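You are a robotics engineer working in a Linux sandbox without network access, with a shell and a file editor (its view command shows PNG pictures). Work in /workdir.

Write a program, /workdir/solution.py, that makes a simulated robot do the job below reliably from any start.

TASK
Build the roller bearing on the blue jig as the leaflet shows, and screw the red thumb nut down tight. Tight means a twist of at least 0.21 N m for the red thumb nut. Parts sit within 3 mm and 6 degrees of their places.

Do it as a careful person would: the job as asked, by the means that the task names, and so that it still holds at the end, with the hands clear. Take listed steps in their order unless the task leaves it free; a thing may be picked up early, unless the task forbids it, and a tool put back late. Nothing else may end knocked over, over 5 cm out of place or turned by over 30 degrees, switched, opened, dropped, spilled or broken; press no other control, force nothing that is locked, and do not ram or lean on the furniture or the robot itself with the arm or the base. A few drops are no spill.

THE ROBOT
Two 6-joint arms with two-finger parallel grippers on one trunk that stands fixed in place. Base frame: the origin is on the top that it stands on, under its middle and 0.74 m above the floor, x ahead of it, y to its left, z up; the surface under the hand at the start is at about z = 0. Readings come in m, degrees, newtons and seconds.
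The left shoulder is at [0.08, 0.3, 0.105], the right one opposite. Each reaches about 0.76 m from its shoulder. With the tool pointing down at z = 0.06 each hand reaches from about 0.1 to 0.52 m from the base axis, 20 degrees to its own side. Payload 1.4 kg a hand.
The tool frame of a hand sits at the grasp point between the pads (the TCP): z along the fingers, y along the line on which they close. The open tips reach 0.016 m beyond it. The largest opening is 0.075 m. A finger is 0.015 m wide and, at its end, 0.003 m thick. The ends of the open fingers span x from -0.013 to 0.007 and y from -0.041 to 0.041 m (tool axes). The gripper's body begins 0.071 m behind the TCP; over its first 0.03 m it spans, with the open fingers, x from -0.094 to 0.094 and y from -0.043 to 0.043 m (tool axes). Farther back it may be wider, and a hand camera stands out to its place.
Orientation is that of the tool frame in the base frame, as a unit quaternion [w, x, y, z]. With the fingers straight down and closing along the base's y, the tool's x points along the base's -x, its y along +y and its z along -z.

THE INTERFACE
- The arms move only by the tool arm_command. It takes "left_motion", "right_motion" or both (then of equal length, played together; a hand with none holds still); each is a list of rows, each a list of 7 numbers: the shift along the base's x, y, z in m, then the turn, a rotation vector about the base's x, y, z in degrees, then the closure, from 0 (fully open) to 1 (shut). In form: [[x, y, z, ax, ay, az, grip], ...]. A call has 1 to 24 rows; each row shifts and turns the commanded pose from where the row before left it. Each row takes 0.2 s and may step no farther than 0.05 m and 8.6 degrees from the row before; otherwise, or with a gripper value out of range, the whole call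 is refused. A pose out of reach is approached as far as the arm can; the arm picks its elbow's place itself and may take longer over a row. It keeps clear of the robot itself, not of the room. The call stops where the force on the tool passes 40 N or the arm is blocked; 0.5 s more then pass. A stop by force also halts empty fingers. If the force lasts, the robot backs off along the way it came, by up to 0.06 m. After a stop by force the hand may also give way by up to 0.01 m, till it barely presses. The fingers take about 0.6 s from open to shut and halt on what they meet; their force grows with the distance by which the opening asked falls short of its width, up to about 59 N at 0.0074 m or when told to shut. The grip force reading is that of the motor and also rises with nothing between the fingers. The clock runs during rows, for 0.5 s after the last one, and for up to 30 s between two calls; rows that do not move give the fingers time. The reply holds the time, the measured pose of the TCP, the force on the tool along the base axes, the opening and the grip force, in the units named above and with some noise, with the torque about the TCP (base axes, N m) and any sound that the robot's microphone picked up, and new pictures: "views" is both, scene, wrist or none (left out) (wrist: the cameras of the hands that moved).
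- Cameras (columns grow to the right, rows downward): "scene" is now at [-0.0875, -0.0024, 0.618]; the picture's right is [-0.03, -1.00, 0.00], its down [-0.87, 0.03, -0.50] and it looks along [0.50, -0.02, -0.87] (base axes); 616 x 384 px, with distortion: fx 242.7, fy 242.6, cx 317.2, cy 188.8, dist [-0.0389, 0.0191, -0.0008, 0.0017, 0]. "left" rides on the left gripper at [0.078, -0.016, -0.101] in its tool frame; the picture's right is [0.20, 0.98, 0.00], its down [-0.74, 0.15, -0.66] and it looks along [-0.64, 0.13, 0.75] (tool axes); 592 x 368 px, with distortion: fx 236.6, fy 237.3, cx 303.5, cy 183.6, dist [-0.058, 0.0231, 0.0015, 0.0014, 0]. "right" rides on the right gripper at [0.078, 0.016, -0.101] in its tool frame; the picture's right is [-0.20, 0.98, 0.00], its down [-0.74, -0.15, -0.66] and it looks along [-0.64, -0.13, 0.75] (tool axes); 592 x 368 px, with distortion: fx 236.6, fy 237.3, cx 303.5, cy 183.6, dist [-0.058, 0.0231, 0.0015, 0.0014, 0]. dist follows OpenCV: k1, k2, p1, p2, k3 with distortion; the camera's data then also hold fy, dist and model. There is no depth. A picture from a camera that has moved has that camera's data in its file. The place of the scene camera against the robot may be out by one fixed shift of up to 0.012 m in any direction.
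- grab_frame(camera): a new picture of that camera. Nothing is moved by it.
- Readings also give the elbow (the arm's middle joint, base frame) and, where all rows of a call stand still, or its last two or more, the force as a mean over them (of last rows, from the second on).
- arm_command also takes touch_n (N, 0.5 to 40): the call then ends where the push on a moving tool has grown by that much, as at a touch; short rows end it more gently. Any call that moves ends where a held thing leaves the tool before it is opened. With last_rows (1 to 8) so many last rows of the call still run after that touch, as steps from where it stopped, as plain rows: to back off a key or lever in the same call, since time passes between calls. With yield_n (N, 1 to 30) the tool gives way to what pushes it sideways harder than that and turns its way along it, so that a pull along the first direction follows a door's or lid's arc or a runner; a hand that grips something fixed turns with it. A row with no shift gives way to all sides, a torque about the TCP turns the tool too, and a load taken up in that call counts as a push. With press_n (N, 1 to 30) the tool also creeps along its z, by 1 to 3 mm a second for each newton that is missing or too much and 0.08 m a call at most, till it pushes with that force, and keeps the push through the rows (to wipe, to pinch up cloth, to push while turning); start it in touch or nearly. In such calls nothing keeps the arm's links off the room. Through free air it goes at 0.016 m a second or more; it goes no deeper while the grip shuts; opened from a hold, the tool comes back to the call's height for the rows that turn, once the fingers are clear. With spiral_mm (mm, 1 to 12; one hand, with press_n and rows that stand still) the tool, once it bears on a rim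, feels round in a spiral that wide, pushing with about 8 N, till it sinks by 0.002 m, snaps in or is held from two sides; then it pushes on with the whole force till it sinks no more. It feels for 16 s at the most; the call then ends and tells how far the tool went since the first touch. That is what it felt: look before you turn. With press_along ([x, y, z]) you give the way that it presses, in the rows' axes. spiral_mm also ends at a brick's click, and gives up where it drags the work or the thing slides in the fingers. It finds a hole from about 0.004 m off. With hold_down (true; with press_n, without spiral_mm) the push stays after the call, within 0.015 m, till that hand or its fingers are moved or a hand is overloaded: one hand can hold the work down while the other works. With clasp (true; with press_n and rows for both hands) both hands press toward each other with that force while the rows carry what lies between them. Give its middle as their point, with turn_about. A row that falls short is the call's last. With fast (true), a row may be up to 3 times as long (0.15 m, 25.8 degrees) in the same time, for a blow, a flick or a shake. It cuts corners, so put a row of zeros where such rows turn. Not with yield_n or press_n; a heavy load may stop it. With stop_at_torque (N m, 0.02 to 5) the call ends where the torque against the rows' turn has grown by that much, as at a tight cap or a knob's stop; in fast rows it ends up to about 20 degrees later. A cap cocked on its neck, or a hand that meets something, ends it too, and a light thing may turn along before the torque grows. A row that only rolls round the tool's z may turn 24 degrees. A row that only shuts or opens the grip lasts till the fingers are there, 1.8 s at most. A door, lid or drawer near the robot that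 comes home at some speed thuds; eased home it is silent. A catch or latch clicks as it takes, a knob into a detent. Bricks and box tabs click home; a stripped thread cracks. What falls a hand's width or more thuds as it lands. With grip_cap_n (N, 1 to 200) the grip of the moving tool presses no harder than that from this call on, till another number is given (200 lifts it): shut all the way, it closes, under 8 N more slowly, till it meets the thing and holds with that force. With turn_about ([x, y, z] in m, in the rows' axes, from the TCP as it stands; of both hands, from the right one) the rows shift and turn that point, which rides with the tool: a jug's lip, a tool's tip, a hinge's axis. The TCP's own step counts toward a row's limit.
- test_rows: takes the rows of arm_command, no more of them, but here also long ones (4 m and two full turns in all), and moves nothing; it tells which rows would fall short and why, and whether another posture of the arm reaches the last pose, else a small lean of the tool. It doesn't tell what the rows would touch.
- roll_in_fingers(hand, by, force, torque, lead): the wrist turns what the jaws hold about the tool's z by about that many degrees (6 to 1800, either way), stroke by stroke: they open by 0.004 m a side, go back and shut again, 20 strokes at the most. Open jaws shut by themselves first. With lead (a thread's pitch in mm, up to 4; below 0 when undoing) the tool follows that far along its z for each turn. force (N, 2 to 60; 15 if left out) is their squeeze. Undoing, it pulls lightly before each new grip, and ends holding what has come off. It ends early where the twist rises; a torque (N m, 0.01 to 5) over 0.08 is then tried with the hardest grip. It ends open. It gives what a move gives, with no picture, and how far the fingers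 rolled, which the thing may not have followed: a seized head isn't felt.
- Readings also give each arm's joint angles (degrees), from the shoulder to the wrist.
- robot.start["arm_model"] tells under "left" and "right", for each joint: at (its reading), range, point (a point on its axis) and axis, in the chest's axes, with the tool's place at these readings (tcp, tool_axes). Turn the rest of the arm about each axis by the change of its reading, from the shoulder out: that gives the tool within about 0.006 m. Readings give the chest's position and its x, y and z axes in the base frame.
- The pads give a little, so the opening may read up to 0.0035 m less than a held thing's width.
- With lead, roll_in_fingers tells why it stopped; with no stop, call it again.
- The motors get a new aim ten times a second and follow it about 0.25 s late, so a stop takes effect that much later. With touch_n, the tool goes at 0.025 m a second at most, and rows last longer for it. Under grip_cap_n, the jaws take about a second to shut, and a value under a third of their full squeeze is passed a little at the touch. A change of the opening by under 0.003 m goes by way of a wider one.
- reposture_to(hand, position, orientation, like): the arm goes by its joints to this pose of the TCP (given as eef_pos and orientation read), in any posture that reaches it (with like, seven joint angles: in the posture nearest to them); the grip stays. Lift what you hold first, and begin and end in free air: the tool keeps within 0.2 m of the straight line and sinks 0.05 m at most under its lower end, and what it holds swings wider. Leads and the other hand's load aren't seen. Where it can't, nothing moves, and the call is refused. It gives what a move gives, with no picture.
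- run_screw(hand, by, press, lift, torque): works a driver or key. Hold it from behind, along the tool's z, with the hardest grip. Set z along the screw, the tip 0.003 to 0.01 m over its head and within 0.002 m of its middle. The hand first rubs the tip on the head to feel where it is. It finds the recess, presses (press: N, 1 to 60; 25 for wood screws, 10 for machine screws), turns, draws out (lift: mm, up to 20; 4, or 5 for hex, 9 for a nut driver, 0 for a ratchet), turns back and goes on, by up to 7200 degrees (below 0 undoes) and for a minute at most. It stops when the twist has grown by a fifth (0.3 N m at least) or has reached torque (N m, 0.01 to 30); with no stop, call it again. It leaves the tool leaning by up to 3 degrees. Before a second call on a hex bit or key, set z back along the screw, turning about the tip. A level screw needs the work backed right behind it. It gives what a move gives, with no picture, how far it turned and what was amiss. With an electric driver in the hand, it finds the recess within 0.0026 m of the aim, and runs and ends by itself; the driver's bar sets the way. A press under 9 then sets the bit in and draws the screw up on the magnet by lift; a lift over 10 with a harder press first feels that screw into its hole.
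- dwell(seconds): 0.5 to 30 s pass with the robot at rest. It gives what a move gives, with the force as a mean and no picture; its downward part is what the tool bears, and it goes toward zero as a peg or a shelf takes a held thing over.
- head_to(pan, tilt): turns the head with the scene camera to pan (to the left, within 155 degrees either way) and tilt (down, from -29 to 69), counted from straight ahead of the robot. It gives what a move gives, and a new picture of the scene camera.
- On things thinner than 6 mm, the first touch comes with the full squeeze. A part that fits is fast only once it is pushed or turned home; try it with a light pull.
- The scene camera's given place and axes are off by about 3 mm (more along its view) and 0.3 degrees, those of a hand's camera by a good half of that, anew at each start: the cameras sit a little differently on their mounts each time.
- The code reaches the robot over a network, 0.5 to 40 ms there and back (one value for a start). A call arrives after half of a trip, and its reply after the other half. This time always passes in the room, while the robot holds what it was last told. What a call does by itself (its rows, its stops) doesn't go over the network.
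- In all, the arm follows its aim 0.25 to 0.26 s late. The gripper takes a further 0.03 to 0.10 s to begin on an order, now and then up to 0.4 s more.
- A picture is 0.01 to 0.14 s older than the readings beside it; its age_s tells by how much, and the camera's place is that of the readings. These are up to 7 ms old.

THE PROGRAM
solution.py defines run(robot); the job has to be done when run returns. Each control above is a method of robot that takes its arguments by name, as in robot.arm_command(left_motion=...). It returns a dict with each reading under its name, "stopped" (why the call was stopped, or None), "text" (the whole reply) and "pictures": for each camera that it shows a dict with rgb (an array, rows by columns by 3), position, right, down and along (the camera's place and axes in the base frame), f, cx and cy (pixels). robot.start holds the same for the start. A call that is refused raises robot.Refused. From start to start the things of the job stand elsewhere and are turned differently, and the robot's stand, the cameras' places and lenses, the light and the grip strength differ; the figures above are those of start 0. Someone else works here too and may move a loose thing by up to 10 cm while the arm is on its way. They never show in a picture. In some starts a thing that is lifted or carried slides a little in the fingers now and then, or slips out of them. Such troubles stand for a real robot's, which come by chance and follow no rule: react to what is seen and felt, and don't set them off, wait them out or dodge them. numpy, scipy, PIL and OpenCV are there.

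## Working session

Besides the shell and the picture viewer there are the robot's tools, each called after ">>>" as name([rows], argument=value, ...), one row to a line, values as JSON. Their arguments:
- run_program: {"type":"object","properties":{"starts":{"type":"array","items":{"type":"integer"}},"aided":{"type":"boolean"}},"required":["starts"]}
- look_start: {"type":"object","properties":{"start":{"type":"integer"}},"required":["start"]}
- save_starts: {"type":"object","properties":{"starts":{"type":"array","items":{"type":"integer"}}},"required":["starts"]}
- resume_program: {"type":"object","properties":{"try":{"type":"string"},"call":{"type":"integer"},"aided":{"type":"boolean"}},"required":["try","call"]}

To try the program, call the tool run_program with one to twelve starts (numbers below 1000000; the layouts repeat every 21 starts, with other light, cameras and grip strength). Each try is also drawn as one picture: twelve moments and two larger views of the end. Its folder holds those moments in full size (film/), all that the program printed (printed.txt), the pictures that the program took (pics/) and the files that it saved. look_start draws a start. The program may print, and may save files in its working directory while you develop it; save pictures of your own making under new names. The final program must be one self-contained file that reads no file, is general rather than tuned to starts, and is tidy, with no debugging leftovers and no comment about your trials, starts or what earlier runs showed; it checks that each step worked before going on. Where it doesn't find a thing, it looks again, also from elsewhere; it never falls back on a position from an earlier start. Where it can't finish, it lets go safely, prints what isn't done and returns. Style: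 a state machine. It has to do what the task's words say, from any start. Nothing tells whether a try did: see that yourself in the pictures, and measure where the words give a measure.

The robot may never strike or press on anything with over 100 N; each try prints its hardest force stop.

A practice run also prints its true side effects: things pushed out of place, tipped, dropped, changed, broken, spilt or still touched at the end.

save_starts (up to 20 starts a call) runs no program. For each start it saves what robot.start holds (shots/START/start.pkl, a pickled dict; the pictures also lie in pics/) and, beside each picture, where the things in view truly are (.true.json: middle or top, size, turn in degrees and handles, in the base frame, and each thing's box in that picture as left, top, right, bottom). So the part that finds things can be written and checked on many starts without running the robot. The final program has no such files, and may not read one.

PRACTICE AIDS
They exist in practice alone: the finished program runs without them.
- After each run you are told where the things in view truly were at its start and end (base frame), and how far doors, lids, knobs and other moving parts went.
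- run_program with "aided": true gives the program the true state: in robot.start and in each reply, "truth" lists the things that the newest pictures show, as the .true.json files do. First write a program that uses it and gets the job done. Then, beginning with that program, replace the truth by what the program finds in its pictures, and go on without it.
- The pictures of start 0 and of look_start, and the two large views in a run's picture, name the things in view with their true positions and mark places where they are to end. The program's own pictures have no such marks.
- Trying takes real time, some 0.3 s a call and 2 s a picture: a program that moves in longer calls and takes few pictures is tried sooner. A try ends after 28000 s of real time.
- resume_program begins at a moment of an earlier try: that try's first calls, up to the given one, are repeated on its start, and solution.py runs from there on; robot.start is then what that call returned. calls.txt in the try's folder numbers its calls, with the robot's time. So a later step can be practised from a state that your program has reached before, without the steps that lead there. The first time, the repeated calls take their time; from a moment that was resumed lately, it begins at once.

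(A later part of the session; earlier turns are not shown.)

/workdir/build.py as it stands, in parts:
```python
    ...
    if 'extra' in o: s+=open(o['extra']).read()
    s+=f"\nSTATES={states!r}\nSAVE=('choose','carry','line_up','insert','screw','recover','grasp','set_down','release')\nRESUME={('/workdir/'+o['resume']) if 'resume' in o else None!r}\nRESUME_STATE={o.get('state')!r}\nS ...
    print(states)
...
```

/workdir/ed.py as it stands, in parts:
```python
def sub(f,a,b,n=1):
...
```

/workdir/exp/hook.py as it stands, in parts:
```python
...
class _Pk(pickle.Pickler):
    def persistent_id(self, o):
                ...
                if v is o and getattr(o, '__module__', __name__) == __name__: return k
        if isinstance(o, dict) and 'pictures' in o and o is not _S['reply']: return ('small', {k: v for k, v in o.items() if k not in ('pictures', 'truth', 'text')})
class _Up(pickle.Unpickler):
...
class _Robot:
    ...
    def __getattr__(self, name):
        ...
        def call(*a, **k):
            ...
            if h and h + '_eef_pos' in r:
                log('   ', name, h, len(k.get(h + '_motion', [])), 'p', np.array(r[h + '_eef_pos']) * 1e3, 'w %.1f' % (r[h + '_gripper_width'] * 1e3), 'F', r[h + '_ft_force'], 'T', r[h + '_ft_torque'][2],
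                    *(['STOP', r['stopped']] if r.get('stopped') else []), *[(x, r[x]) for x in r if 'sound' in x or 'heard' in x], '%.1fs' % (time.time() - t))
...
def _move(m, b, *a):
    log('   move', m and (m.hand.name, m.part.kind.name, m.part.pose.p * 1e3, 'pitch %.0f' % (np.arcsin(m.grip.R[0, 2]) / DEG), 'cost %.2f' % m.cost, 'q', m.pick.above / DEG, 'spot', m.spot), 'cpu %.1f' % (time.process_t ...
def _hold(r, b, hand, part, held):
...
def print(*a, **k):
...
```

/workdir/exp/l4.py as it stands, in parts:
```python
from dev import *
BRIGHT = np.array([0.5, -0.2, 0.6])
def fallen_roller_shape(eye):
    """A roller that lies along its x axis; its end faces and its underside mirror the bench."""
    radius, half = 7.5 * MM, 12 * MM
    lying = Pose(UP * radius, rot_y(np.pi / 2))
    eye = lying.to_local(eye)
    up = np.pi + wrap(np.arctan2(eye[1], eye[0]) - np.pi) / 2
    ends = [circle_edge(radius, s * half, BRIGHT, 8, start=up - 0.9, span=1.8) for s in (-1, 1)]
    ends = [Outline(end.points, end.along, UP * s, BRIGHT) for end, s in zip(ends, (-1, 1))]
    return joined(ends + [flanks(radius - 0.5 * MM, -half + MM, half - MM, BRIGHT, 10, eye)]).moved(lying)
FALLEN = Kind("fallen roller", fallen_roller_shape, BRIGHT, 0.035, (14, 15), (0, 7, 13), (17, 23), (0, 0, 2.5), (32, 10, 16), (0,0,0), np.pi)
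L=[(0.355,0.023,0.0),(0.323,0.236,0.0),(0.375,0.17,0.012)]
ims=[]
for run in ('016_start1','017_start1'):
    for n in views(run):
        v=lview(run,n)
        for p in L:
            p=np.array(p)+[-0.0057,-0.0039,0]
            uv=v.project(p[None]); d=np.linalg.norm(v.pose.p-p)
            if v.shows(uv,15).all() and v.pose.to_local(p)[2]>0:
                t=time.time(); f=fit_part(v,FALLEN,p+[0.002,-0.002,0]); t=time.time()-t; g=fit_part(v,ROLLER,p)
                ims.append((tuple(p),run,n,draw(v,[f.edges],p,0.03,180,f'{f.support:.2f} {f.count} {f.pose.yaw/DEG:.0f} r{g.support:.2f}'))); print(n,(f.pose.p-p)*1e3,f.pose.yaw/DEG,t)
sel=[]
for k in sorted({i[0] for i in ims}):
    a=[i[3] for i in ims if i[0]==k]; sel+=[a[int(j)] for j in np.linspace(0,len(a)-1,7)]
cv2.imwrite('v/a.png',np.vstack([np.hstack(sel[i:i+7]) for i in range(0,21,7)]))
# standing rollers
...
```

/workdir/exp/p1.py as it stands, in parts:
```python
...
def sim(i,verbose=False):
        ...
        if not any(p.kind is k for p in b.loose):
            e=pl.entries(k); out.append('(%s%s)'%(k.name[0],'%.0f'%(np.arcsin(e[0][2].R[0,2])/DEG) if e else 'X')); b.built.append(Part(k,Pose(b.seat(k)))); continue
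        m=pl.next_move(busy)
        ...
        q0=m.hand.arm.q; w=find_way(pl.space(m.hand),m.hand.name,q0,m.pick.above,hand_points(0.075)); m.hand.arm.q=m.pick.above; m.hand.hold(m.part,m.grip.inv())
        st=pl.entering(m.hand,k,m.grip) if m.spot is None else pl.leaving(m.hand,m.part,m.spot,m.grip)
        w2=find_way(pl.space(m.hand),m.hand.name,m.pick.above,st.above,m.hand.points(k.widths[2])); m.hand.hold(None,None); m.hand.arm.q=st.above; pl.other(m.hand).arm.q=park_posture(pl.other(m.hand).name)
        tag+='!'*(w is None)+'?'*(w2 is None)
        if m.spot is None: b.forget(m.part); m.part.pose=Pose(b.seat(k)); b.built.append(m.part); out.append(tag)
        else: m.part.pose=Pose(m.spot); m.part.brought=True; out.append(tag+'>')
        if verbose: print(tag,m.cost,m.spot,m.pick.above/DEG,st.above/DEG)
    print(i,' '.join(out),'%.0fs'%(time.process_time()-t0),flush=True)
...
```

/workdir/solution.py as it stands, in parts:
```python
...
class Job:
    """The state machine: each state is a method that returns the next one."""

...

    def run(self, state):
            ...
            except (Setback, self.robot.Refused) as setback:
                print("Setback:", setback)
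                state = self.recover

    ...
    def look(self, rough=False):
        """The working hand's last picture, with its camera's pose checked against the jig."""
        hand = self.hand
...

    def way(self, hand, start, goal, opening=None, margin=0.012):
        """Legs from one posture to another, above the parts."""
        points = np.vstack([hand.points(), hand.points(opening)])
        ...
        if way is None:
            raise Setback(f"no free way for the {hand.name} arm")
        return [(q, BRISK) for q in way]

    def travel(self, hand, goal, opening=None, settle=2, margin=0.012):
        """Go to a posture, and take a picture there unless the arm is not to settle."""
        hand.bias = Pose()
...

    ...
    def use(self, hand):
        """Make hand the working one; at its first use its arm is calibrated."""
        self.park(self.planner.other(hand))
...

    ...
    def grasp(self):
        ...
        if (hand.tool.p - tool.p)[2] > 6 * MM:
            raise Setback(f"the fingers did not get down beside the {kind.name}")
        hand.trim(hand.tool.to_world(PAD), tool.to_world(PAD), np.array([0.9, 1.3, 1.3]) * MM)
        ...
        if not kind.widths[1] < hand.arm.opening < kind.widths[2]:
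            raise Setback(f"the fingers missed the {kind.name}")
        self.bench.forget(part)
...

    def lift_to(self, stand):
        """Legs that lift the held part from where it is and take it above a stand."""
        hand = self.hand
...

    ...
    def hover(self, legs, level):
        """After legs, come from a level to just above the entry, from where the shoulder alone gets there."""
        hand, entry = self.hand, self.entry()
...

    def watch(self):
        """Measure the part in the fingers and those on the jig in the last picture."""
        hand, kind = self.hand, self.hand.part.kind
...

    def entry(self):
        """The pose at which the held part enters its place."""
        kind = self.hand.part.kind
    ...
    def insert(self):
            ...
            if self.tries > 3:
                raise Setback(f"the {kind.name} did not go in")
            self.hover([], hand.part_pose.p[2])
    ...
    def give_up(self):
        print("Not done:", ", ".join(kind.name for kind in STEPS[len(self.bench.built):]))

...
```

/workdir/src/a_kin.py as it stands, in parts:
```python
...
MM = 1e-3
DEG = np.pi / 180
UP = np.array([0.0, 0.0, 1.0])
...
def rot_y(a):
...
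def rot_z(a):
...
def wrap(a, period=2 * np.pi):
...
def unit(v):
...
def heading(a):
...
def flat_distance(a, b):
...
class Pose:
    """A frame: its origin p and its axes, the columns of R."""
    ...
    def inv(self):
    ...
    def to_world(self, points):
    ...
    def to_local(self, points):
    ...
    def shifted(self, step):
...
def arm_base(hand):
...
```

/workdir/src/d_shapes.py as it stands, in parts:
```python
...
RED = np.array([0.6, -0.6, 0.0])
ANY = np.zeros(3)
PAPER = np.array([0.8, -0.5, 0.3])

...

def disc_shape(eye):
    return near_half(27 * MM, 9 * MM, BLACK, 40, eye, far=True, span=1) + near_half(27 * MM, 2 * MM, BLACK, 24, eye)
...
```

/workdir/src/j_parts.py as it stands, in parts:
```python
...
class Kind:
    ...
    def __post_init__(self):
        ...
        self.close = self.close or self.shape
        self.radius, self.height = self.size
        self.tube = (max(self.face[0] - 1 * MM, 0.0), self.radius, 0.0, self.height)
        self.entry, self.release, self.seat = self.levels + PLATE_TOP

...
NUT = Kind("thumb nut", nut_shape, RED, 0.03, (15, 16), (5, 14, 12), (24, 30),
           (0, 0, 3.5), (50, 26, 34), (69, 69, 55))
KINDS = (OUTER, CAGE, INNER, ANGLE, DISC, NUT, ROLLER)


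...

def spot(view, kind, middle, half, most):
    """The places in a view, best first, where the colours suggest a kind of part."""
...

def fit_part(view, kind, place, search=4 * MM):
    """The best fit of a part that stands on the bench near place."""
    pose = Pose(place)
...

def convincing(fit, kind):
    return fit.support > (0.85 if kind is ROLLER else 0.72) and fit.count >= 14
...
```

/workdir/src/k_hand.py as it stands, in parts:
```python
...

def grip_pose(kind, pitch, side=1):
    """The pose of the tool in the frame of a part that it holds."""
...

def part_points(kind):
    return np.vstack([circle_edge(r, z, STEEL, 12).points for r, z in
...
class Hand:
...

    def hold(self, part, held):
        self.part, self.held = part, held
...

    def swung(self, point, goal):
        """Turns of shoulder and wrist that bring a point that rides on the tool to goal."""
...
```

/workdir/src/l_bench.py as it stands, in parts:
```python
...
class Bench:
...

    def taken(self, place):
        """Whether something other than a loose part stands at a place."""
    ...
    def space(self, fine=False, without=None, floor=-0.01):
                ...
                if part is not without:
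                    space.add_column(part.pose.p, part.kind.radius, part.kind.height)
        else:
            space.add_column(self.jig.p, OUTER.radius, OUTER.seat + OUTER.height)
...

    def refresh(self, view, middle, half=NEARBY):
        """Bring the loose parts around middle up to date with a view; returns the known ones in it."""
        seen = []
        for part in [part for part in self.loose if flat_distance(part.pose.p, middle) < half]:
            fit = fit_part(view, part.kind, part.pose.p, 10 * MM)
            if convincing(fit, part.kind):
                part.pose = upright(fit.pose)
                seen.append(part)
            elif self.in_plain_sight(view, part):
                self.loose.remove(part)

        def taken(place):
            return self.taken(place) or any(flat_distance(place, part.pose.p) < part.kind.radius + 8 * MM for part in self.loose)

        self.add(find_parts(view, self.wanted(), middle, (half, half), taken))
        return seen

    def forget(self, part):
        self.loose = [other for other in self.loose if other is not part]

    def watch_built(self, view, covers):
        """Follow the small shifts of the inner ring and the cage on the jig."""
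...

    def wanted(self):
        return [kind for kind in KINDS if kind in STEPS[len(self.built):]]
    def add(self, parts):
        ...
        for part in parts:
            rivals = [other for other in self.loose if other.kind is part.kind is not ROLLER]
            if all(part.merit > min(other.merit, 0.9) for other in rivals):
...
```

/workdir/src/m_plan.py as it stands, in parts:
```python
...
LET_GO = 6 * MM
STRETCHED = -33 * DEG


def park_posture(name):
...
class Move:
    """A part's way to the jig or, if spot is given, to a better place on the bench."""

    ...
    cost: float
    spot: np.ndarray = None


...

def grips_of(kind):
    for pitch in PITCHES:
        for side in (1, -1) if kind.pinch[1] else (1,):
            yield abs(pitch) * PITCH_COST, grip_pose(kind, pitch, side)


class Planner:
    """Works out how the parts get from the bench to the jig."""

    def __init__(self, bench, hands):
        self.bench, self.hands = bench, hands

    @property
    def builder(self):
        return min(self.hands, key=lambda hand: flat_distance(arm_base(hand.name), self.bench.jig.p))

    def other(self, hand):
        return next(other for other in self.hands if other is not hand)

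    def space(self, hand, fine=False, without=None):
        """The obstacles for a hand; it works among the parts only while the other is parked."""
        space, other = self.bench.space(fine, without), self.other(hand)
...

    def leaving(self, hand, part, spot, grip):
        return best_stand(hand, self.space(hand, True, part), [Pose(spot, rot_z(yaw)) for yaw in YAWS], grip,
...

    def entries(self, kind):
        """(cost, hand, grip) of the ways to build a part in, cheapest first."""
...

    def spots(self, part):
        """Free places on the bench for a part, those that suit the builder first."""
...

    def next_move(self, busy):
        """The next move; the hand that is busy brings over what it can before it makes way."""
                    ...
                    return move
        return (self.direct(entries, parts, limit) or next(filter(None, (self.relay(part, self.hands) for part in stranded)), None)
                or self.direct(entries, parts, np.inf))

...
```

View /workdir/v/a.png

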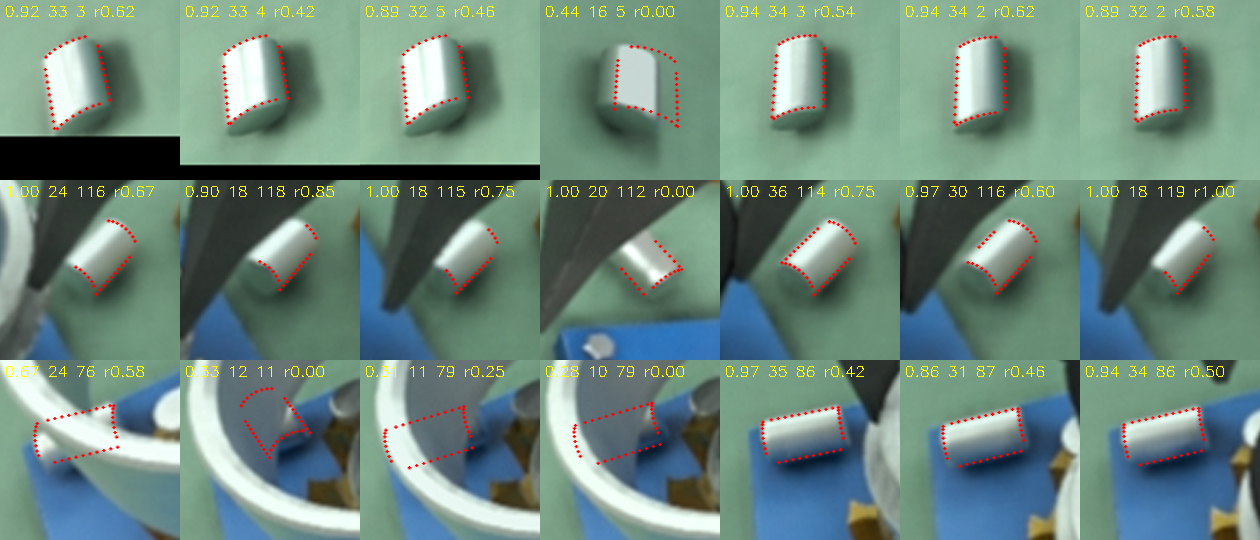

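```bash
cd /workdir && cat > exp/edit1.py <<'EOF'
from ed import *
# ---------------- shapes
sub('src/d_shapes.py',"ANY = np.zeros(3)\n","BRIGHT = np.array([0.5, -0.2, 0.6])\nANY = np.zeros(3)\n")
block('src/d_shapes.py',"def disc_shape(eye):",None,'''def fallen_roller_shape(eye):
    """A roller that lies along the x axis; its end faces and its underside mirror the bench."""
    radius, half = 7.5 * MM, 12 * MM
    lying = Pose(UP * radius, rot_y(np.pi / 2))
    eye = lying.to_local(eye)
    top = np.pi + wrap(np.arctan2(eye[1], eye[0]) - np.pi) / 2
    arc = circle_edge(radius, 0.0, BRIGHT, 8, start=top - 0.9, span=1.8)
    ends = [Outline(arc.points + UP * s * half, arc.along, UP * s, BRIGHT) for s in (-1, 1)]
    return joined(ends + [flanks(radius - 0.5 * MM, -half + MM, half - MM, BRIGHT, 10, eye)]).moved(lying)


def disc_shape(eye):
    return near_half(27 * MM, 9 * MM, BLACK, 40, eye, far=True, span=1) + near_half(27 * MM, 2 * MM, BLACK, 24, eye)


def nut_shape(eye):
    return (near_half(14.9 * MM, 15.9 * MM, STEEL, 30, eye, far=True, span=1) + near_half(14.9 * MM, 2.3 * MM, RED, 16, eye)
            + circle_edge(4.2 * MM, 15.9 * MM, -DARK, 14, bore=True))


def close_nut_shape(eye):
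    """Over the jig only its colour sets the nut off."""
    edges = nut_shape(eye)
    return Outline(edges.points, edges.along, edges.out, RED)
''')
# ---------------- parts
sub('src/j_parts.py','''(50, 26, 34), (69, 69, 55))
KINDS = (OUTER, CAGE, INNER, ANGLE, DISC, NUT, ROLLER)
''','''(50, 26, 34), (69, 60, 55), close=close_nut_shape)
FALLEN = Kind("fallen roller", fallen_roller_shape, BRIGHT, 0.035, (14, 15), (0, 7, 13), (17, 23),
              (0, 0, 2), (32, 10, 16), (0, 0, 0), np.pi)
KINDS = (OUTER, CAGE, INNER, ANGLE, DISC, NUT, ROLLER)
ROLLERS = (ROLLER, FALLEN)
''')
block('src/j_parts.py',"def spot(view",'def fit_part','''def spot(view, kind, middle, half, level):
    """The places on a level, best first, where the colours in a view suggest a kind of part."""
    plan = Plan(view, level + kind.face[2], middle, half)
    shade = plan.rgb @ kind.cue
    inside, beside = plan.ring(*kind.face[:2]), plan.ring(*kind.beside)
    shares = [plan.total(1, kernel) for kernel in (inside, beside)]
    score = (plan.mean(shade, inside, 0.01) - plan.mean(shade, beside, 0.01)) * (np.minimum(*shares) > 0.4)
    if not level:
        score *= ramp(plan.mean(plan.bench(), beside, 0.01), 0.15, 0.45)
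    return [place + UP * level for place, _ in plan.peaks(score, 0.04, max(kind.radius / 2, 0.012), 40)]


''')
sub('src/j_parts.py','"""The best fit of a part that stands on the bench near place."""','"""The best fit of a part that stands near place."""')
block('src/j_parts.py',"def convincing(",None,'''def identify(view, kind, place, search=4 * MM, expected=False):
    """The part of a kind that a view shows near place, or None."""
    fit = fit_part(view, kind, place, search)
    least = 0.85 if kind in ROLLERS else 0.72
    if expected and 0.6 < fit.support <= least and (kind is not ROLLER or identify(view, FALLEN, place, 12 * MM) is None):
        least = 0.6
    if fit.support > least and fit.count >= (24 if kind is FALLEN else 14):
        return Part(kind, upright(fit.pose, place[2]), fit.support * min(1, fit.count / 24) * (0.9 if place[2] else 1))
    return None


def find_parts(view, kinds, middle, half, ground, level=0.0):
    """The parts of these kinds that a view shows on a level around middle.

    ground(place) gives the level on which a part can stand there, or None.
    """
    found = []
    for kind in kinds:
        places = [place for place in spot(view, kind, middle, half, level) if ground(place) == level]
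        if kind in ROLLERS:
            places = [place for place in places if all(flat_distance(place, big.pose.p) > big.kind.radius + 0.012
                                                       for big in found if big.kind not in ROLLERS)]
        found += filter(None, (identify(view, kind, place) for place in places[:{ROLLER: 20, FALLEN: 8}.get(kind, 3)]))
    return distinct(found)


def distinct(parts):
    """Of parts that would stand in the same place, the one that was seen best."""
    kept = []
    for part in sorted(parts, key=lambda p: (p.kind in ROLLERS, -p.merit)):
        if all(flat_distance(part.pose.p, other.pose.p) > part.kind.core + other.kind.core for other in kept):
            kept.append(part)
    return kept
''')
sub('src/j_parts.py',"        self.radius, self.height = self.size\n","        self.radius, self.height = self.size\n        self.core = self.radius if self.face[0] else 7.5 * MM\n")
# ---------------- hand
block('src/k_hand.py',"def grip_pose(",'def part_points','''def grip_pose(pinch, pitch):
    """The pose of the tool whose fingertips are at pinch."""
    R = tool_axes(0.0, pitch)
    lowest = ((finger_blocks(0.0)[0] - PAD) @ R.T)[:, 2].min()
    return Pose(pinch - UP * lowest - R @ PAD, R)


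''')
sub('src/k_hand.py','''    def hold(self, part, held):''','''    @property
    def tip_level(self):
        return self.tool.to_world(np.vstack(finger_blocks(self.arm.opening)))[:, 2].min()

    def grips(self, kind):
        """Whether the fingers stand as they do on a part of this kind."""
        return kind.widths[1] < self.arm.opening < kind.widths[2]

    def hold(self, part, held):''')
sub('src/k_hand.py','''    def swung(self''','''    def lift(self, height):
        """Legs that lift the tool: straight up if the arm can, else by the shoulder alone."""
        try:
            return self.shaft(self.tool, [0.0, max(height, 1 * MM)])
        except Setback:
            links = self.arm.links
            return [(links + np.eye(6)[1] * height / joint_twists(self.name, links, self.tool.p)[2, 1], GENTLE)]

    def swung(self''')
# ---------------- bench
block('src/l_bench.py',"    def taken(self",'    def space(','''    def ground(self, place):
        """The level on which a loose part would stand at a place; None where none can."""
        ahead, aside, _ = self.leaflet.to_local(place)
        on_robot = any((np.abs(place - arm_base(hand))[:2] < [0.045, 0.107]).all() for hand in SIDE)
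        if (on_robot or np.linalg.norm(place) < TRUNK_FOOT or flat_distance(place, self.jig.p) < CAGE.radius + 4 * MM
                or (ahead > 0 and abs(aside) < LEAFLET_HALF * (1 + 4 * ahead))):
            return None
        inside = max((half - np.abs(mark.pose.to_local(place)[:2])).min() for mark, half in zip(self.marks, (PLATE_HALF, TRAY_HALF)))
        return PLATE_TOP if inside > 0 else 0.0 if inside < -4 * MM else None

''')
sub('src/l_bench.py',"part.kind.radius, part.kind.height)\n        else","part.kind.radius, part.pose.p[2] + part.kind.height)\n        else")
block('src/l_bench.py',"    def refresh(self",'    def forget','''    def refresh(self, view, middle, half=NEARBY):
        """Bring the loose parts around middle up to date with a view; returns the known ones in it."""
        seen = []
        for part in [part for part in self.loose if flat_distance(part.pose.p, middle) < half]:
            again = identify(view, part.kind, part.pose.p, 10 * MM, expected=True)
            if again:
                part.pose = again.pose
                seen.append(part)
            elif self.in_plain_sight(view, part):
                self.loose.remove(part)

        def ground(place):
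            taken = any(flat_distance(place, part.pose.p) < part.kind.radius + 8 * MM for part in self.loose)
            return None if taken else self.ground(place)

        kinds = self.wanted() + [FALLEN] * (ROLLER in self.wanted())
        self.add(find_parts(view, kinds, middle, (half, half), ground))
        self.add(find_parts(view, [kind for kind in kinds if kind.radius < 0.02], middle, (half, half), ground, PLATE_TOP))
        return seen

''')
sub('src/l_bench.py',"    def wanted(self):",'''    def seated(self, view, kind):
        """The pose on the jig of the next part, if a view shows it in its place."""
        pose = self.jig @ Pose(self.seat(kind))
        spread = np.array([1 * MM, 1 * MM, 0.2 * MM, 1e-3, 1e-3, 3 * DEG if kind.turn else 1e-4])
        covers = [(self.jig, tube) for tube in (POST, STUD) if tube[3] > kind.seat + kind.height]
        shape = kind.shape if kind is ROLLER else kind.close
        fit = fit_outline(view, shape, pose, spread, covers=covers, reaches=(4, 2.5, 1.5, 1.5), slack=0.7 * MM)
        if fit.support > 0.6 and fit.count >= 12 and flat_distance(fit.pose.p, pose.p) < 1.8 * MM:
            return upright(self.jig.inv() @ fit.pose, kind.seat)
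        return None

    def wanted(self):''')
sub('src/l_bench.py',"if other.kind is part.kind is not ROLLER]","if other.kind is part.kind and part.kind not in ROLLERS]")
# ---------------- planner
sub('src/m_plan.py','''    """A part's way to the jig or, if spot is given, to a better place on the bench."""''','''    """A part's way: direct to the jig, or else to a better place on the bench."""''')
sub('src/m_plan.py',"    spot: np.ndarray = None\n","    direct: bool = True\n")
block('src/m_plan.py',"def grips_of(",'class Planner','''def grips_of(kind):
    """(cost, grip) of the ways to hold a part.  A fallen roller is taken aslant, to be stood up."""
    if kind is FALLEN:
        return [(cost, grip_pose(kind.pinch, pitch * DEG)) for cost, pitch in ((0, -35), (0, 40), (2, -29), (2, 33))]
    return [(abs(pitch) * PITCH_COST, grip_pose(kind.pinch * [1, side, 1], pitch))
            for pitch in PITCHES for side in ((1, -1) if kind.pinch[1] else (1,))]


def resting_poses(kind, grip, place):
    """The poses in which a part may be left at a place; a fallen roller then all but stands."""
    leans = [Pose()]
    if kind is FALLEN:
        turns = np.sign(grip.R[0, 2]) * np.array([80, 73]) * DEG
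        leans = [Pose(UP * (ROLLER.height / 2 * abs(np.sin(a)) + ROLLER.radius * np.cos(a)), rot_y(a)) @ Pose(-UP * ROLLER.radius)
                 for a in turns]
    return [Pose(place, rot_z(yaw)) @ lean for lean in leans for yaw in YAWS]


''')
block('src/m_plan.py',"    def leaving(self",'    def entries','''    def stroke(self, hand, grip):
        """The longest run of yaws, clockwise, through which a hand can turn the nut with a grip."""
        space, points, jig = self.space(hand, True), hand_points(NUT.widths[0]), self.bench.jig.p
        out, runs = jig - arm_base(hand.name), [[]]
        for yaw in np.arctan2(out[1], out[0]) + np.arange(16, -17, -1) * STROKE_STEP:
            postures = [hand.posture(Pose(jig + UP * level, rot_z(yaw)) @ grip, exact=False) for level in (NUT.seat, NUT.release)]
            if all(q is not None and q[2] > 1.5 * STRETCHED for q in postures) and space.room(hand.name, postures[:1], points) > 8 * MM:
                runs[-1].append(yaw)
            else:
                runs.append([])
        return max(runs, key=len)

    def entering(self, hand, kind, grip):
        """The stand for building a part in; its pose is the one at which the part enters."""
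        jig = self.bench.jig
        place = jig.to_world(self.bench.seat(kind) * [1, 1, 0] + UP * kind.entry)
        out = unit((place - jig.p) * [1, 1, 0]) * (kind is ROLLER)
        yaws, cost = yaws_of(kind, jig.yaw), 0.0
        if kind is NUT:
            stroke = self.stroke(hand, grip)
            yaws, cost = stroke[:len(stroke) // 2], 30 / (len(stroke) + 1)
        return best_stand(hand, self.space(hand, True), [Pose(place, rot_z(yaw)) for yaw in yaws], grip,
                          kind.widths[2] + LET_GO, OVER_STUD - kind.entry, 1.5 * MM,
                          lambda pose: cost + 0.4 * (out @ out - pose.R[:, 0] @ out))

    def touching(self, hand, point):
        """The stand, with its grip, at which the shut fingertips touch a point on the jig."""
        space, poses = self.space(hand, True), [Pose(point, rot_z(yaw)) for yaw in YAWS]
        for pitch in PITCHES:
            grip = grip_pose(np.zeros(3), pitch)
            stand = best_stand(hand, space, poses, grip, 0.0, max(OVER_STUD - point[2], 0.015), 1.5 * MM)
            if stand:
                return stand, grip
        raise Setback(f"the {hand.name} fingertips cannot get at the work")

''')
block('src/m_plan.py',"    def spots(self",'    def next_move','''    def free_room(self, part, places):
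        """How much room is left around a part that stands at each of the places."""
        space = self.bench.space(True, part, floor=-1.0)
        for name in SIDE:
            space.add_column(arm_base(name), 0.12, 0.1)
        space.add_leaflet(self.bench.leaflet, 0.07)
        return space.gap(places * [1, 1, 0] + UP * 4 * MM) - part.kind.radius

    def leaving(self, hand, part, grip):
        """The stand at which a hand leaves a part on the bench, where the builder gets it with ease."""
        places = block(np.arange(0.12, 0.56, 0.015), np.arange(-0.6, 0.6, 0.015), [0.0])
        room = self.free_room(part, places)
        reach, own, way = (np.hypot(*(places - p)[:, :2].T) for p in (arm_base(self.builder.name), arm_base(hand.name), part.pose.p))
        costs = np.maximum(0, 1 - room / 0.04) * 2 + ((reach - 0.3) / 0.17) ** 4 + way
        order = [k for k in np.argsort(costs) if room[k] > 0.02 and 0.18 < reach[k] < 0.48 and own[k] < 0.7]
        space, failed = self.space(hand, True, part), []
        for k in order:
            if all(flat_distance(places[k], place) > 0.025 for place in failed):
                stand = best_stand(hand, space, resting_poses(part.kind, grip, places[k]), grip,
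                                   part.kind.widths[2] + LET_GO, CARRY_LEVEL, 3 * MM)
                if stand:
                    return Stand(stand.pose, stand.above, stand.cost + costs[k] - way[k])
                failed.append(places[k])
        return None

    def relay(self, part, hands):
        """The cheapest move of a part to a place from which it goes to the jig with ease."""
        best = None
        for hand in hands:
            for cost, grip in grips_of(part.kind):
                pick = (best is None or cost / 4 < best.cost) and self.taking(hand, part, part.pose, grip)
                stand = pick and self.leaving(hand, part, grip)
                if stand:
                    best = cheapest([best, Move(hand, part, grip, pick, cost / 4 + pick.cost + stand.cost, False)])
        return best

''')
sub('src/m_plan.py','''        return (self.direct(entries, parts, limit) or next(filter(None, (self.relay(part, self.hands) for part in stranded)), None)
''','''        stranded += [part for part in self.bench.loose if part.kind is FALLEN and kind is ROLLER]
        return (self.direct(entries, parts, limit) or next(filter(None, (self.relay(part, self.hands) for part in stranded)), None)
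''')
sub('src/m_plan.py',"STRETCHED = -33 * DEG\n","STRETCHED = -33 * DEG\nSTROKE_STEP = 8 * DEG\n")
open('src/m_plan.py','a').write('''
    def scanning_postures(self, hand):
        """Postures from which the hand's camera looks over all of the bench within its reach."""
        space, points, postures = self.space(hand), hand_points(FULL_OPENING), []
        for turn, swing in enumerate(SIDE[hand.name] * np.arange(-120, 91, 35) * DEG):
            for reach, pitch in ((0.22, 5), (0.42, 15))[::(-1) ** turn]:
                place = arm_base(hand.name) * [1, 1, 0] + heading(swing) * reach + UP * 0.12
                q = inverse(hand.name, Pose(place, tool_axes(swing, pitch * DEG)))
                if joint_room(q) > 3 * DEG and space.room(hand.name, [q], points) > 0.025:
                    postures.append(q)
        return postures
''')
EOF
python3 -c "exec(open('exp/edit1.py').read())"
cat > src/n_job.py <<'EOF'


# --------------------------------------------------------------------------
# The job
# --------------------------------------------------------------------------

HOVER = 7 * MM
SURVEY_PANS = (0, 45, -45)
NOWHERE = Pose((10.0, 0.0, 0.0))
SNUG, TIGHT = 0.25, 0.45   # N m as read, the wrist's friction included
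NUT_GRIP_LEVEL, NUT_TURN_LEVEL = NUT.seat + 3 * MM, NUT.seat - 1 * MM
MOST_SETBACKS, MOST_MOVES, MOST_TRIES, MOST_TURNS = 6, 20, 3, 12


class Step:
    """What has been tried for the part that comes next."""

    def __init__(self):
        self.setbacks = self.moves = self.searches = self.tries = 0
        self.turned, self.stroke, self.grip = 0.0, None, None


class Job:
    """The state machine: each state is a method that returns the next one."""

    def __init__(self, robot):
        self.robot = robot
        self.hands = [Hand(robot, name) for name in SIDE]
        self.hand = self.bench = self.planner = self.move = self.stand = None
        self.calibrated, self.step = [], Step()

    def run(self, state):
        while state:
            try:
                state = state()
            except (Setback, self.robot.Refused) as setback:
                print("Setback:", setback)
                self.step.setbacks += 1
                state = self.recover if self.step.setbacks <= MOST_SETBACKS else self.give_up

    # ---- looking and travelling ------------------------------------------

    def scene(self, reply):
        view = View(reply["pictures"]["scene"])
        colour = view.bench_colour()
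        view.balance(BENCH_GREEN if colour is None else colour)
        hide_stand(view)
        for hand in self.hands:
            hide_arm(view, hand.name, hand.arm.q, hand.arm.opening)
        return view

    def look(self, rough=False):
        """The working hand's last picture, with its camera's pose checked against the jig."""
        hand = self.hand
        if hand.part and not hand.grips(hand.part.kind):
            raise Setback(f"the {hand.part.kind.name} slipped out")
        view, state = hand.view(), hand.arm.state
        covers = [(hand.eye.tool(*state) @ hand.held, hand.part.kind.tube)] if hand.part else []
        self.bench.sight(hand.eye, state, view, covers, rough)
        hand.bias = view.pose @ hand.eye.camera(state).inv()
        return view

    def way(self, hand, start, goal, opening=None, margin=0.012):
        """Legs from one posture to another, above the parts."""
        points = np.vstack([hand.points(), hand.points(opening)])
        way = find_way(self.planner.space(hand), hand.name, start, goal, points, margin)
        if way is None:
            raise Setback(f"no free way for the {hand.name} arm")
        return [(q, BRISK) for q in way]

    def travel(self, hand, goal, opening=None, settle=2, margin=0.012):
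        """Go to a posture, and take a picture there unless the arm is not to settle."""
        hand.bias = Pose()
        hand.arm.follow(self.way(hand, hand.arm.links, goal, opening, margin), opening, settle, look=settle > 0)

    def park(self, hand):
        if np.abs(hand.arm.q - park_posture(hand.name)).max() > 5 * DEG:
            self.travel(hand, park_posture(hand.name), FULL_OPENING, settle=0)

    def use(self, hand):
        """Make hand the working one; at its first use its arm is calibrated."""
        self.park(self.planner.other(hand))
        self.hand = hand
        if hand not in self.calibrated:
            for q in self.planner.sighting_postures(hand, 6):
                self.travel(hand, q, FULL_OPENING, settle=3, margin=0.025)
                hand.check_mount()
                self.look(rough=True)
                self.bench.calibration.refine()
            self.calibrated.append(hand)
        return hand

    # ---- handling ----------------------------------------------------------

    def lift_to(self, stand):
        """Legs that lift the held part from where it is and take it above a stand."""
        hand = self.hand
        over_jig = flat_distance(hand.part_pose.p, self.bench.jig.p) < OUTER.radius
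        legs = hand.lift((OVER_STUD if over_jig else CARRY_LEVEL) - hand.part_pose.p[2])
        hand.bias = Pose()
        return legs + self.way(hand, legs[-1][0], stand.above)

    def let_go(self, level, opening, look=False):
        """Open the fingers and lift their tips to a level."""
        hand = self.hand
        hand.hold(None, None)
        hand.arm.follow(hand.lift(level - hand.tip_level), min(opening, FULL_OPENING), 1 + look, look, open_first=True)

    def entry(self):
        """The pose at which the held part enters its place."""
        kind = self.hand.part.kind
        return Pose(self.bench.jig.to_world(self.bench.seat(kind) * [1, 1, 0] + UP * kind.entry), self.stand.pose.R)

    def hover(self, legs, level):
        """After legs, come from a level to just above the entry, from where the shoulder alone gets there."""
        hand, entry = self.hand, self.entry()
        tool = entry @ hand.held.inv()
        down = hand.shaft(tool, [level - entry.p[2], HOVER + 6 * MM, 0.0])
        posture = down.pop()[0]
        posture[1] += HOVER / joint_twists(hand.name, posture, entry.p)[2, 1]
        hand.arm.learn(*hand.arm.follow(legs + down + [(posture, GENTLE)], settle=3, look=True))

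    def watch(self):
        """Measure the part in the fingers and those on the jig in the last picture."""
        hand, kind = self.hand, self.hand.part.kind
        view = self.look()
        fit = hand.measure_held(view, hand.part_pose, [0.5, 0.5, 0.3, 2 if kind is OUTER else 0.2, 1 if kind is CAGE else 0.3, 0.2])
        if fit.support > 0.7:
            hand.held = hand.tool.inv() @ fit.pose
        self.bench.watch_built(view, [(hand.part_pose, kind.tube)])

    def around_nut(self, yaws, level):
        """Legs that turn the hand about the stud."""
        tools = [Pose(self.bench.jig.p + UP * level, rot_z(yaw)) @ self.step.grip for yaw in yaws]
        return [(q, BRISK) for q in map(self.hand.posture, tools) if q is not None]

    def nut_yaws(self):
        """The yaws of the stroke that lie behind the hand and those that lie ahead of it."""
        stroke = self.step.stroke
        now = (self.hand.tool @ self.step.grip.inv()).yaw
        at = int(np.argmin(np.abs(wrap(np.array(stroke) - now))))
        return stroke[at::-1], stroke[at + 1:]

    def built_in(self, pose):
        self.bench.built.append(Part(self.bench.next_kind, pose))
        self.step = Step()
        return self.choose

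    # ---- states ----------------------------------------------------------

    def begin(self):
        """Find the jig, the tray and the leaflet."""
        view = self.scene(self.robot.start)
        jig = find_jig(view)
        for pan in SURVEY_PANS:
            if jig is None:
                view = self.scene(self.robot.head_to(pan=pan / 2, tilt=52))
                jig = find_jig(view)
        if jig is None:
            print("Not done: nothing is built, as the blue jig was not found.")
            return None
        self.bench = Bench(jig, find_tray(view), find_leaflet(view, jig) or NOWHERE, [hand.eye for hand in self.hands])
        self.planner = Planner(self.bench, self.hands)
        for hand in self.hands:
            hand.check_mount()
        return self.survey

    def survey(self):
        """Find the loose parts with the head camera, the arms out of its way."""
        bench = self.bench
        for hand in self.hands:
            self.park(hand)
        views = [self.scene(self.robot.head_to(pan=pan, tilt=62)) for pan in SURVEY_PANS]
        if not self.calibrated:
            bench.leaflet = find_leaflet(views[0], bench.jig) or bench.leaflet
            bench.sight(bench.head, views[0].told, views[0], rough=True)
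            self.use(self.planner.builder)
            bench.leaflet = upright(bench.leaflet.shifted(bench.head.x[:3]))
        bench.loose = []
        for view in views:
            bench.sight(bench.head, view.told, view)
            bench.add(find_parts(view, bench.wanted(), (0.42, 0.0), (0.52, 0.8), bench.ground))
        return self.choose

    def scan(self):
        """Look for the next part from close by, with one hand's camera after the other."""
        kinds = ROLLERS if self.bench.next_kind is ROLLER else (self.bench.next_kind,)
        known = list(self.bench.loose)
        for hand in (self.planner.builder, self.planner.other(self.planner.builder)):
            self.use(hand)
            for q in self.planner.scanning_postures(hand):
                self.travel(hand, q, FULL_OPENING, margin=0.02)
                view = self.look()
                self.bench.refresh(view, view.on_plane(view.middle[None], 0.0)[0], 0.2)
                if any(part.kind in kinds and part not in known for part in self.bench.loose):
                    return self.choose
        return self.choose

    def choose(self):
        step = self.step
        if self.bench.next_kind is None:
            return self.finish
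        self.move = self.planner.next_move(self.hand)
        if self.move is None:
            step.searches += 1
            return self.give_up if step.searches > 4 else self.survey if step.searches % 2 else self.scan
        step.moves += 1
        return self.approach if step.moves <= MOST_MOVES else self.give_up

    def approach(self):
        """Go above the part, and see whether it is still there."""
        move, hand = self.move, self.use(self.move.hand)
        part, expected = move.part, move.part.pose.p
        self.travel(hand, move.pick.above, part.kind.widths[0])
        if part not in self.bench.refresh(self.look(), expected):
            self.bench.forget(part)
            return self.choose
        move.pick = self.planner.taking(hand, part, part.pose, move.grip, move.pick.pose)
        return self.grasp if move.pick and flat_distance(expected, part.pose.p) < 0.015 else self.choose

    def grasp(self):
        move, hand = self.move, self.hand
        part, kind, tool = move.part, move.part.kind, move.pick.pose @ move.grip
        hand.arm.learn(*hand.arm.follow(hand.shaft(tool, [CARRY_LEVEL, 8 * MM, 0.0]), settle=2))
        if (hand.tool.p - tool.p)[2] > 6 * MM:
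            raise Setback(f"the fingers did not get down beside the {kind.name}")
        hand.trim(hand.tool.to_world(PAD), tool.to_world(PAD), np.array([0.9, 1.3, 1.3]) * MM)
        hand.arm.set_opening(0.0, look=True)
        if not hand.grips(kind):
            raise Setback(f"the fingers missed the {kind.name}")
        self.bench.forget(part)
        view, across = self.look(), hand.tool.R[:, 1]
        pose = move.pick.pose.shifted(across * ((hand.tool.p - tool.p) @ across))
        fit = fit_outline(view, kind.close, pose, np.array([1.2 * MM, 1.2 * MM, 0.3 * MM, 0.003, 0.003, 0.03 if kind.turn else 1e-4]))
        hand.hold(part, hand.tool.inv() @ (fit.pose if fit.support > 0.5 else pose))
        return self.carry if move.direct else self.set_down

    def set_down(self):
        """Leave the held part on a free place of the bench."""
        hand, part = self.hand, self.hand.part
        stand = self.planner.leaving(hand, part, hand.held.inv()) or self.planner.leaving(hand, part, self.move.grip)
        if stand is None:
            raise Setback(f"no place to leave the {part.kind.name}")
        hand.arm.follow(self.lift_to(stand), settle=2, look=True)
        self.bench.refresh(self.look(), stand.pose.p)
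        if self.planner.free_room(part, stand.pose.p) < 8 * MM:
            raise Setback(f"the place for the {part.kind.name} is taken")
        tool = stand.pose @ hand.held.inv()
        hand.arm.follow(hand.shaft(tool, [CARRY_LEVEL, 6 * MM]) + hand.shaft(tool, [6 * MM, -2 * MM], SLOW), settle=2)
        part.pose, part.brought = upright(hand.part_pose @ Pose(UP * part.kind.height / 2)), True
        part.kind = ROLLER if part.kind is FALLEN else part.kind
        self.let_go(CARRY_LEVEL + part.kind.pinch[2], hand.arm.opening + 2 * LET_GO)
        self.bench.loose.append(part)
        return self.choose

    def carry(self):
        hand, kind = self.hand, self.hand.part.kind
        self.stand = self.planner.entering(hand, kind, hand.held.inv()) or self.planner.entering(hand, kind, self.move.grip)
        if self.stand is None:
            raise Setback(f"the {kind.name} cannot be built in as it is held")
        legs = self.lift_to(self.stand)
        if kind is ROLLER:
            self.hover(legs + legs[-1:], OVER_STUD)
        else:
            hand.arm.follow(legs, settle=2, look=True)
            self.watch()
            self.hover([], hand.part_pose.p[2])
        return self.line_up

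    def line_up(self):
        hand = self.hand
        for _ in range(3):
            self.watch()
            if hand.trim(hand.part_pose.p, self.entry().p, np.array([np.inf, 0.35, 0.3]) * MM) < 2.5 * MM:
                break
            hand.arm.send([hand.arm.aim], look=True)
        return self.insert

    def insert(self):
        """Lower the part gently; if it lands on a rim, lift it and line it up again."""
        hand, kind = self.hand, self.hand.part.kind
        entry = self.entry()
        tool = Pose(entry.p, hand.part_pose.R) @ hand.held.inv()
        depth = kind.entry - kind.release + (2 * MM if kind.release == kind.seat else 0)
        start = hand.arm.links + hand.swung(hand.part_pose.p, entry.p - UP * 2 * MM) * [0, 1, 0, 0, 0, 0]
        first = min(depth, 12 * MM)
        hand.arm.follow([(start, SLOW)] + hand.shaft(tool, [-2 * MM, -first], SLOW), settle=2)
        if hand.part_pose.p[2] > entry.p[2] - 3.5 * MM:
            self.step.tries += 1
            if self.step.tries % (MOST_TRIES + 1) == 0:
                raise Setback(f"the {kind.name} did not go in")
            self.hover([], hand.part_pose.p[2])
            return self.line_up
        if depth > first:
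            hand.arm.follow(hand.shaft(tool, [-first, -depth], 2 * SLOW), settle=2)
        if kind is not NUT:
            return self.release
        self.step.stroke, self.step.grip = self.planner.stroke(hand, self.move.grip), hand.held.inv()
        hand.hold(None, None)
        return self.screw

    def screw(self):
        """Turn the nut clockwise for one stroke, in shorter steps once it begins to bind."""
        arm, yaws, twists = self.hand.arm, self.nut_yaws()[1], [0.0]
        while yaws:
            count = 3 if twists[-1] < SNUG else 1
            legs, yaws = self.around_nut(yaws[:count], NUT_TURN_LEVEL), yaws[count:]
            if legs:
                arm.follow(legs)
                twists.append(arm.reply[arm.name + "_ft_torque"][2])
                self.step.turned += len(legs) * STROKE_STEP
            if min(twists[-2:]) > TIGHT:
                return self.release
        return self.regrip if self.step.turned < MOST_TURNS * 2 * np.pi else self.give_up

    def regrip(self):
        """Turn the open fingers back, and take the nut again."""
        hand, step = self.hand, self.step
        step.grip = self.move.grip
        hand.arm.follow(self.around_nut(self.nut_yaws()[0], NUT_GRIP_LEVEL), NUT.widths[0], settle=2, open_first=True)
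        hand.arm.set_opening(0.0)
        if not hand.grips(NUT):
            step.stroke = None
            raise Setback("the thumb nut is not on the stud")
        return self.screw

    def release(self):
        self.let_go(OVER_STUD, self.hand.arm.opening + LET_GO * (3 if self.step.stroke else 1), look=True)
        return self.inspect

    def inspect(self):
        """See whether the part that left the fingers over the jig sits in its place."""
        view = self.look()
        self.bench.watch_built(view, [])
        pose = self.bench.seated(view, self.bench.next_kind)
        if pose:
            return self.built_in(pose)
        self.bench.refresh(view, self.bench.jig.p, 0.2)
        return self.press

    def press(self):
        """Push the part home with the shut fingertips; where they stop tells whether it is there."""
        hand, kind = self.hand, self.bench.next_kind
        seat = self.bench.seat(kind)
        top, proud = kind.seat + kind.height, np.inf
        for turn in (15, 195, 105, 285) if kind.face[0] else (0, 0):
            point = seat + heading(turn * DEG) * (kind.radius - 2.5 * MM) * (kind.face[0] > 0) + UP * kind.height
            stand, grip = self.planner.touching(hand, self.bench.jig.to_world(point))
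            self.travel(hand, stand.above, 0.0)
            self.look()
            tool = stand.pose @ grip
            hand.arm.follow(hand.shaft(tool, [hand.tip_level - top, 0.015]) + hand.shaft(tool, [0.015, -0.014], SLOW), settle=2)
            before, proud = proud, hand.tip_level - top
            hand.arm.follow(hand.lift(max(OVER_STUD, top + 0.015) - hand.tip_level))
            if proud < -2.5 * MM:
                self.step.stroke = None
                return self.choose
            if max(proud, before if kind.face[0] else 0.0) < 2.5 * MM:
                return self.built_in(Pose(seat))
        raise Setback(f"the {kind.name} stands proud of its place")

    def recover(self):
        """Get clear of the work; a part that is still held is put down, to be taken anew."""
        hand = self.hand
        if hand is None:
            return self.survey
        if hand.part and hand.grips(hand.part.kind):
            return self.set_down
        if self.step.stroke and hand.tip_level < STUD[3]:
            return self.regrip
        lost, over_jig = hand.part, flat_distance(hand.tool.to_world(PAD), self.bench.jig.p) < OUTER.radius + 0.02
        opening = self.move.part.kind.widths[0] if self.move and not over_jig else hand.arm.opening + LET_GO
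        self.let_go(OVER_STUD, opening, look=True)
        if lost and over_jig:
            return self.inspect
        self.bench.refresh(self.look(), hand.tool.p, 0.2)
        return self.choose

    def finish(self):
        for hand in self.hands:
            self.park(hand)
        print("The bearing is built and the thumb nut is tight.")

    def give_up(self):
        """Put down what is held, get the hands clear, and tell what is left to do."""
        hand = self.hand
        ways_out = [self.set_down] if hand and hand.part and hand.grips(hand.part.kind) else []
        ways_out += [self.put_down_here, lambda: self.let_go(OVER_STUD, hand.arm.opening + 2 * LET_GO)] if hand else []
        for action in ways_out + [lambda each=each: self.park(each) for each in self.hands]:
            try:
                action()
            except (Setback, self.robot.Refused) as setback:
                print("Setback:", setback)
        print("Not done:", ", ".join(kind.name for kind in STEPS[len(self.bench.built):]))

    def put_down_here(self):
        hand = self.hand
        if hand.part:
            hand.arm.follow(hand.shaft(hand.tool, [0.0, -hand.part_pose.p[2]], SLOW), settle=2)


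def run(robot):
    job = Job(robot)
    job.run(job.begin)
EOF
python3 - <<'EOF'
import re
s=open('/workdir/exp/p1.py').read()
s=s.replace("if m.spot is None else pl.leaving(m.hand,m.part,m.spot,m.grip)","if m.direct else pl.leaving(m.hand,m.part,m.grip)").replace("if m.spot is None:","if m.direct:").replace("Pose(m.spot)","Pose(st.pose.p)").replace("m.cost,m.spot","m.cost,st.pose.p")
s=s.replace("        tag+='!'","        if k is NUT and m.direct: tag+='[%d]'%len(pl.stroke(m.hand,m.grip))\n        tag+='!'")
s=s.replace("out.append('(%s%s)'%(k.name[0],","out.append('(%s%s%s)'%(k.name[0],'[%d]'%len(pl.stroke(e[0][1],e[0][2])) if k is NUT and e else '',")
open('/workdir/exp/p1.py','w').write(s)
s=open('/workdir/exp/hook.py').read()
s=s.replace("'spot', m.spot)","'direct', m.direct)")
open('/workdir/exp/hook.py','w').write(s)
EOF
(python3 exp/p1.py 0 1 2 3 4 5 6 7 8 9 10 > v/p1a.txt 2>&1 & python3 exp/p1.py 11 12 13 14 15 16 17 18 19 20 > v/p1b.txt 2>&1; wait); cat v/p1a.txt v/p1b.txt
```

```text
0 S6,6 Li Lc Lr Lr Lr Lr Lr Lr Lr Rr Rr15 Rr Rr Lr40!?> Lr Lo (a0) Lc (t[31]0) 19s
1 S6,6 Li Lc Lr Lr Lr Lr Lr Lr Lr-5 Lr-10 Rr22> Rr> Rr> Rr> Lr!? Lr Lr Lr Lo La (c0) (t[31]0) 15s
2 S2,6 Ri Rc Rr Rr Rr Rr Rr Rr Rr Rr Rr Rr-10 Rr22> Rr FAIL:roller[ 0.151 -0.349] Ro Ra (c0) (t[31]0) 29s
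3 S6,6 Li Lc Lr Lr Lr Lr Lr Lr Lr Rr Rr40> Rr> Rr> Rr> Lr Lr Lr Lr Lo (a0) Lc (t[31]0) 21s
4 S6,6 Li Lc Lr Lr Lr Lr Lr Lr Lr Lr Lr Lr Rr> Rr> Lr Lr Lo30> Lo La (c0) (t[31]0) 17s
5 S6,6 Li-10 Lc Lr Lr Lr Lr Lr Lr Lr Lr Lr Lr-5 Rr-10? Rr> Lr Lo La (c0) (t[31]0) 14s
6 S6,6 Li Lc Lr Lr Lr Lr Lr Lr Lr Lr Rr-5> Rr> Rr> Rr> Lr? Lr Lr Lr Lo La (c0) (t[31]0) 16s
7 S6,6 Li Lc Lr Lr Lr Lr Lr Lr Rr> Rr> Rr30> Rr> Rr> Rr> Lr? Lr Lr Lr Lr Lr Lo La (c0) (t[31]0) 17s
8 S6,6 Li50> Ri Rc Rr22 Rr Rr-10 Rr Rr22 Rr Rr Rr Rr22 Rr30> Rr Lr22> Lr> Rr Rr FAIL:outer ring[ 0.802 -0.09 ] FAIL:angle ring[0.748 0.12 ] (c0) (t[21]15) 15s
9 S6,6 Li Lc Lr Lr Lr Lr Lr Lr Lr Lr Lr-5 Lr-5 Rr30> Rr> Lr Lr Lo La (c0) (t[31]0) 11s
10 S6,6 (i0) Lc Lr Lr Lr Lr Lr Lr Lr Lr Lr Lr-10 Rr30> Rr> Lr Lr Lo La Lc (t[31]0) 12s
11 S6,6 Li Lc Lr Lr Lr Lr Lr Lr Lr Lr Rr> Rr> Rr> Lr!? Lr Lr Lr30> Lr Lo La-15 (c0) (t[31]0) 21s
12 S6,6 Li Lc Lr Lr Lr Lr Lr Lr Lr-15 Rr Rr> Rr-22> Rr> Rr> Lr Lr Lr Lr Lo La (c0) (t[31]0) 17s
13 S6,6 Li Lc Lr Lr Lr Lr Lr Lr Lr Lr Lr Lr Rr> Rr> Lr Lr Lo La (c0) (t[31]0) 12s
14 S6,6 Li30> Li Lc Lr Lr Lr Lr Lr Lr Lr Lr Lr Lr Lr Lr-5 Lo50> Lo La (c0) (t[31]0) 12s
15 S6,6 Li Lc Lr Lr Lr Lr Lr Lr Lr Lr Lr Lr Rr-10? Rr> Lr Lo La (c0) (t[31]0) 16s
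16 S6,6 Li Lc Lr Lr Lr Lr Lr Lr Lr-5 Rr Rr10 Rr Rr Rr30> Lr Lo La (c0) (t[31]0) 16s
17 S6,6 Li Lc Lr Lr Lr Lr Lr Lr Lr Lr Lr-5 Rr> Rr> Rr> Lr Lr Lr Lo La (c0) (t[31]0) 16s
18 S6,6 Li Lc Lr Lr Lr Lr Lr Lr Lr Lr-5 Rr> Rr> Rr> Rr> Lr Lr Lr Lr Lo La (c0) (t[31]0) 15s
19 S6,6 Li Lc Lr Lr Lr Lr Lr Lr Lr Lr Rr40> Rr> Rr15> Rr> Lr Lr Lr Lr Lo (a0) Rc> Lc (t[31]0) 21s
20 S6,6 Li Lc Lr Lr Lr Lr Lr Lr Lr-5 Rr Rr10 Rr Rr Rr Lo La (c0) (t[31]0) 14s
```

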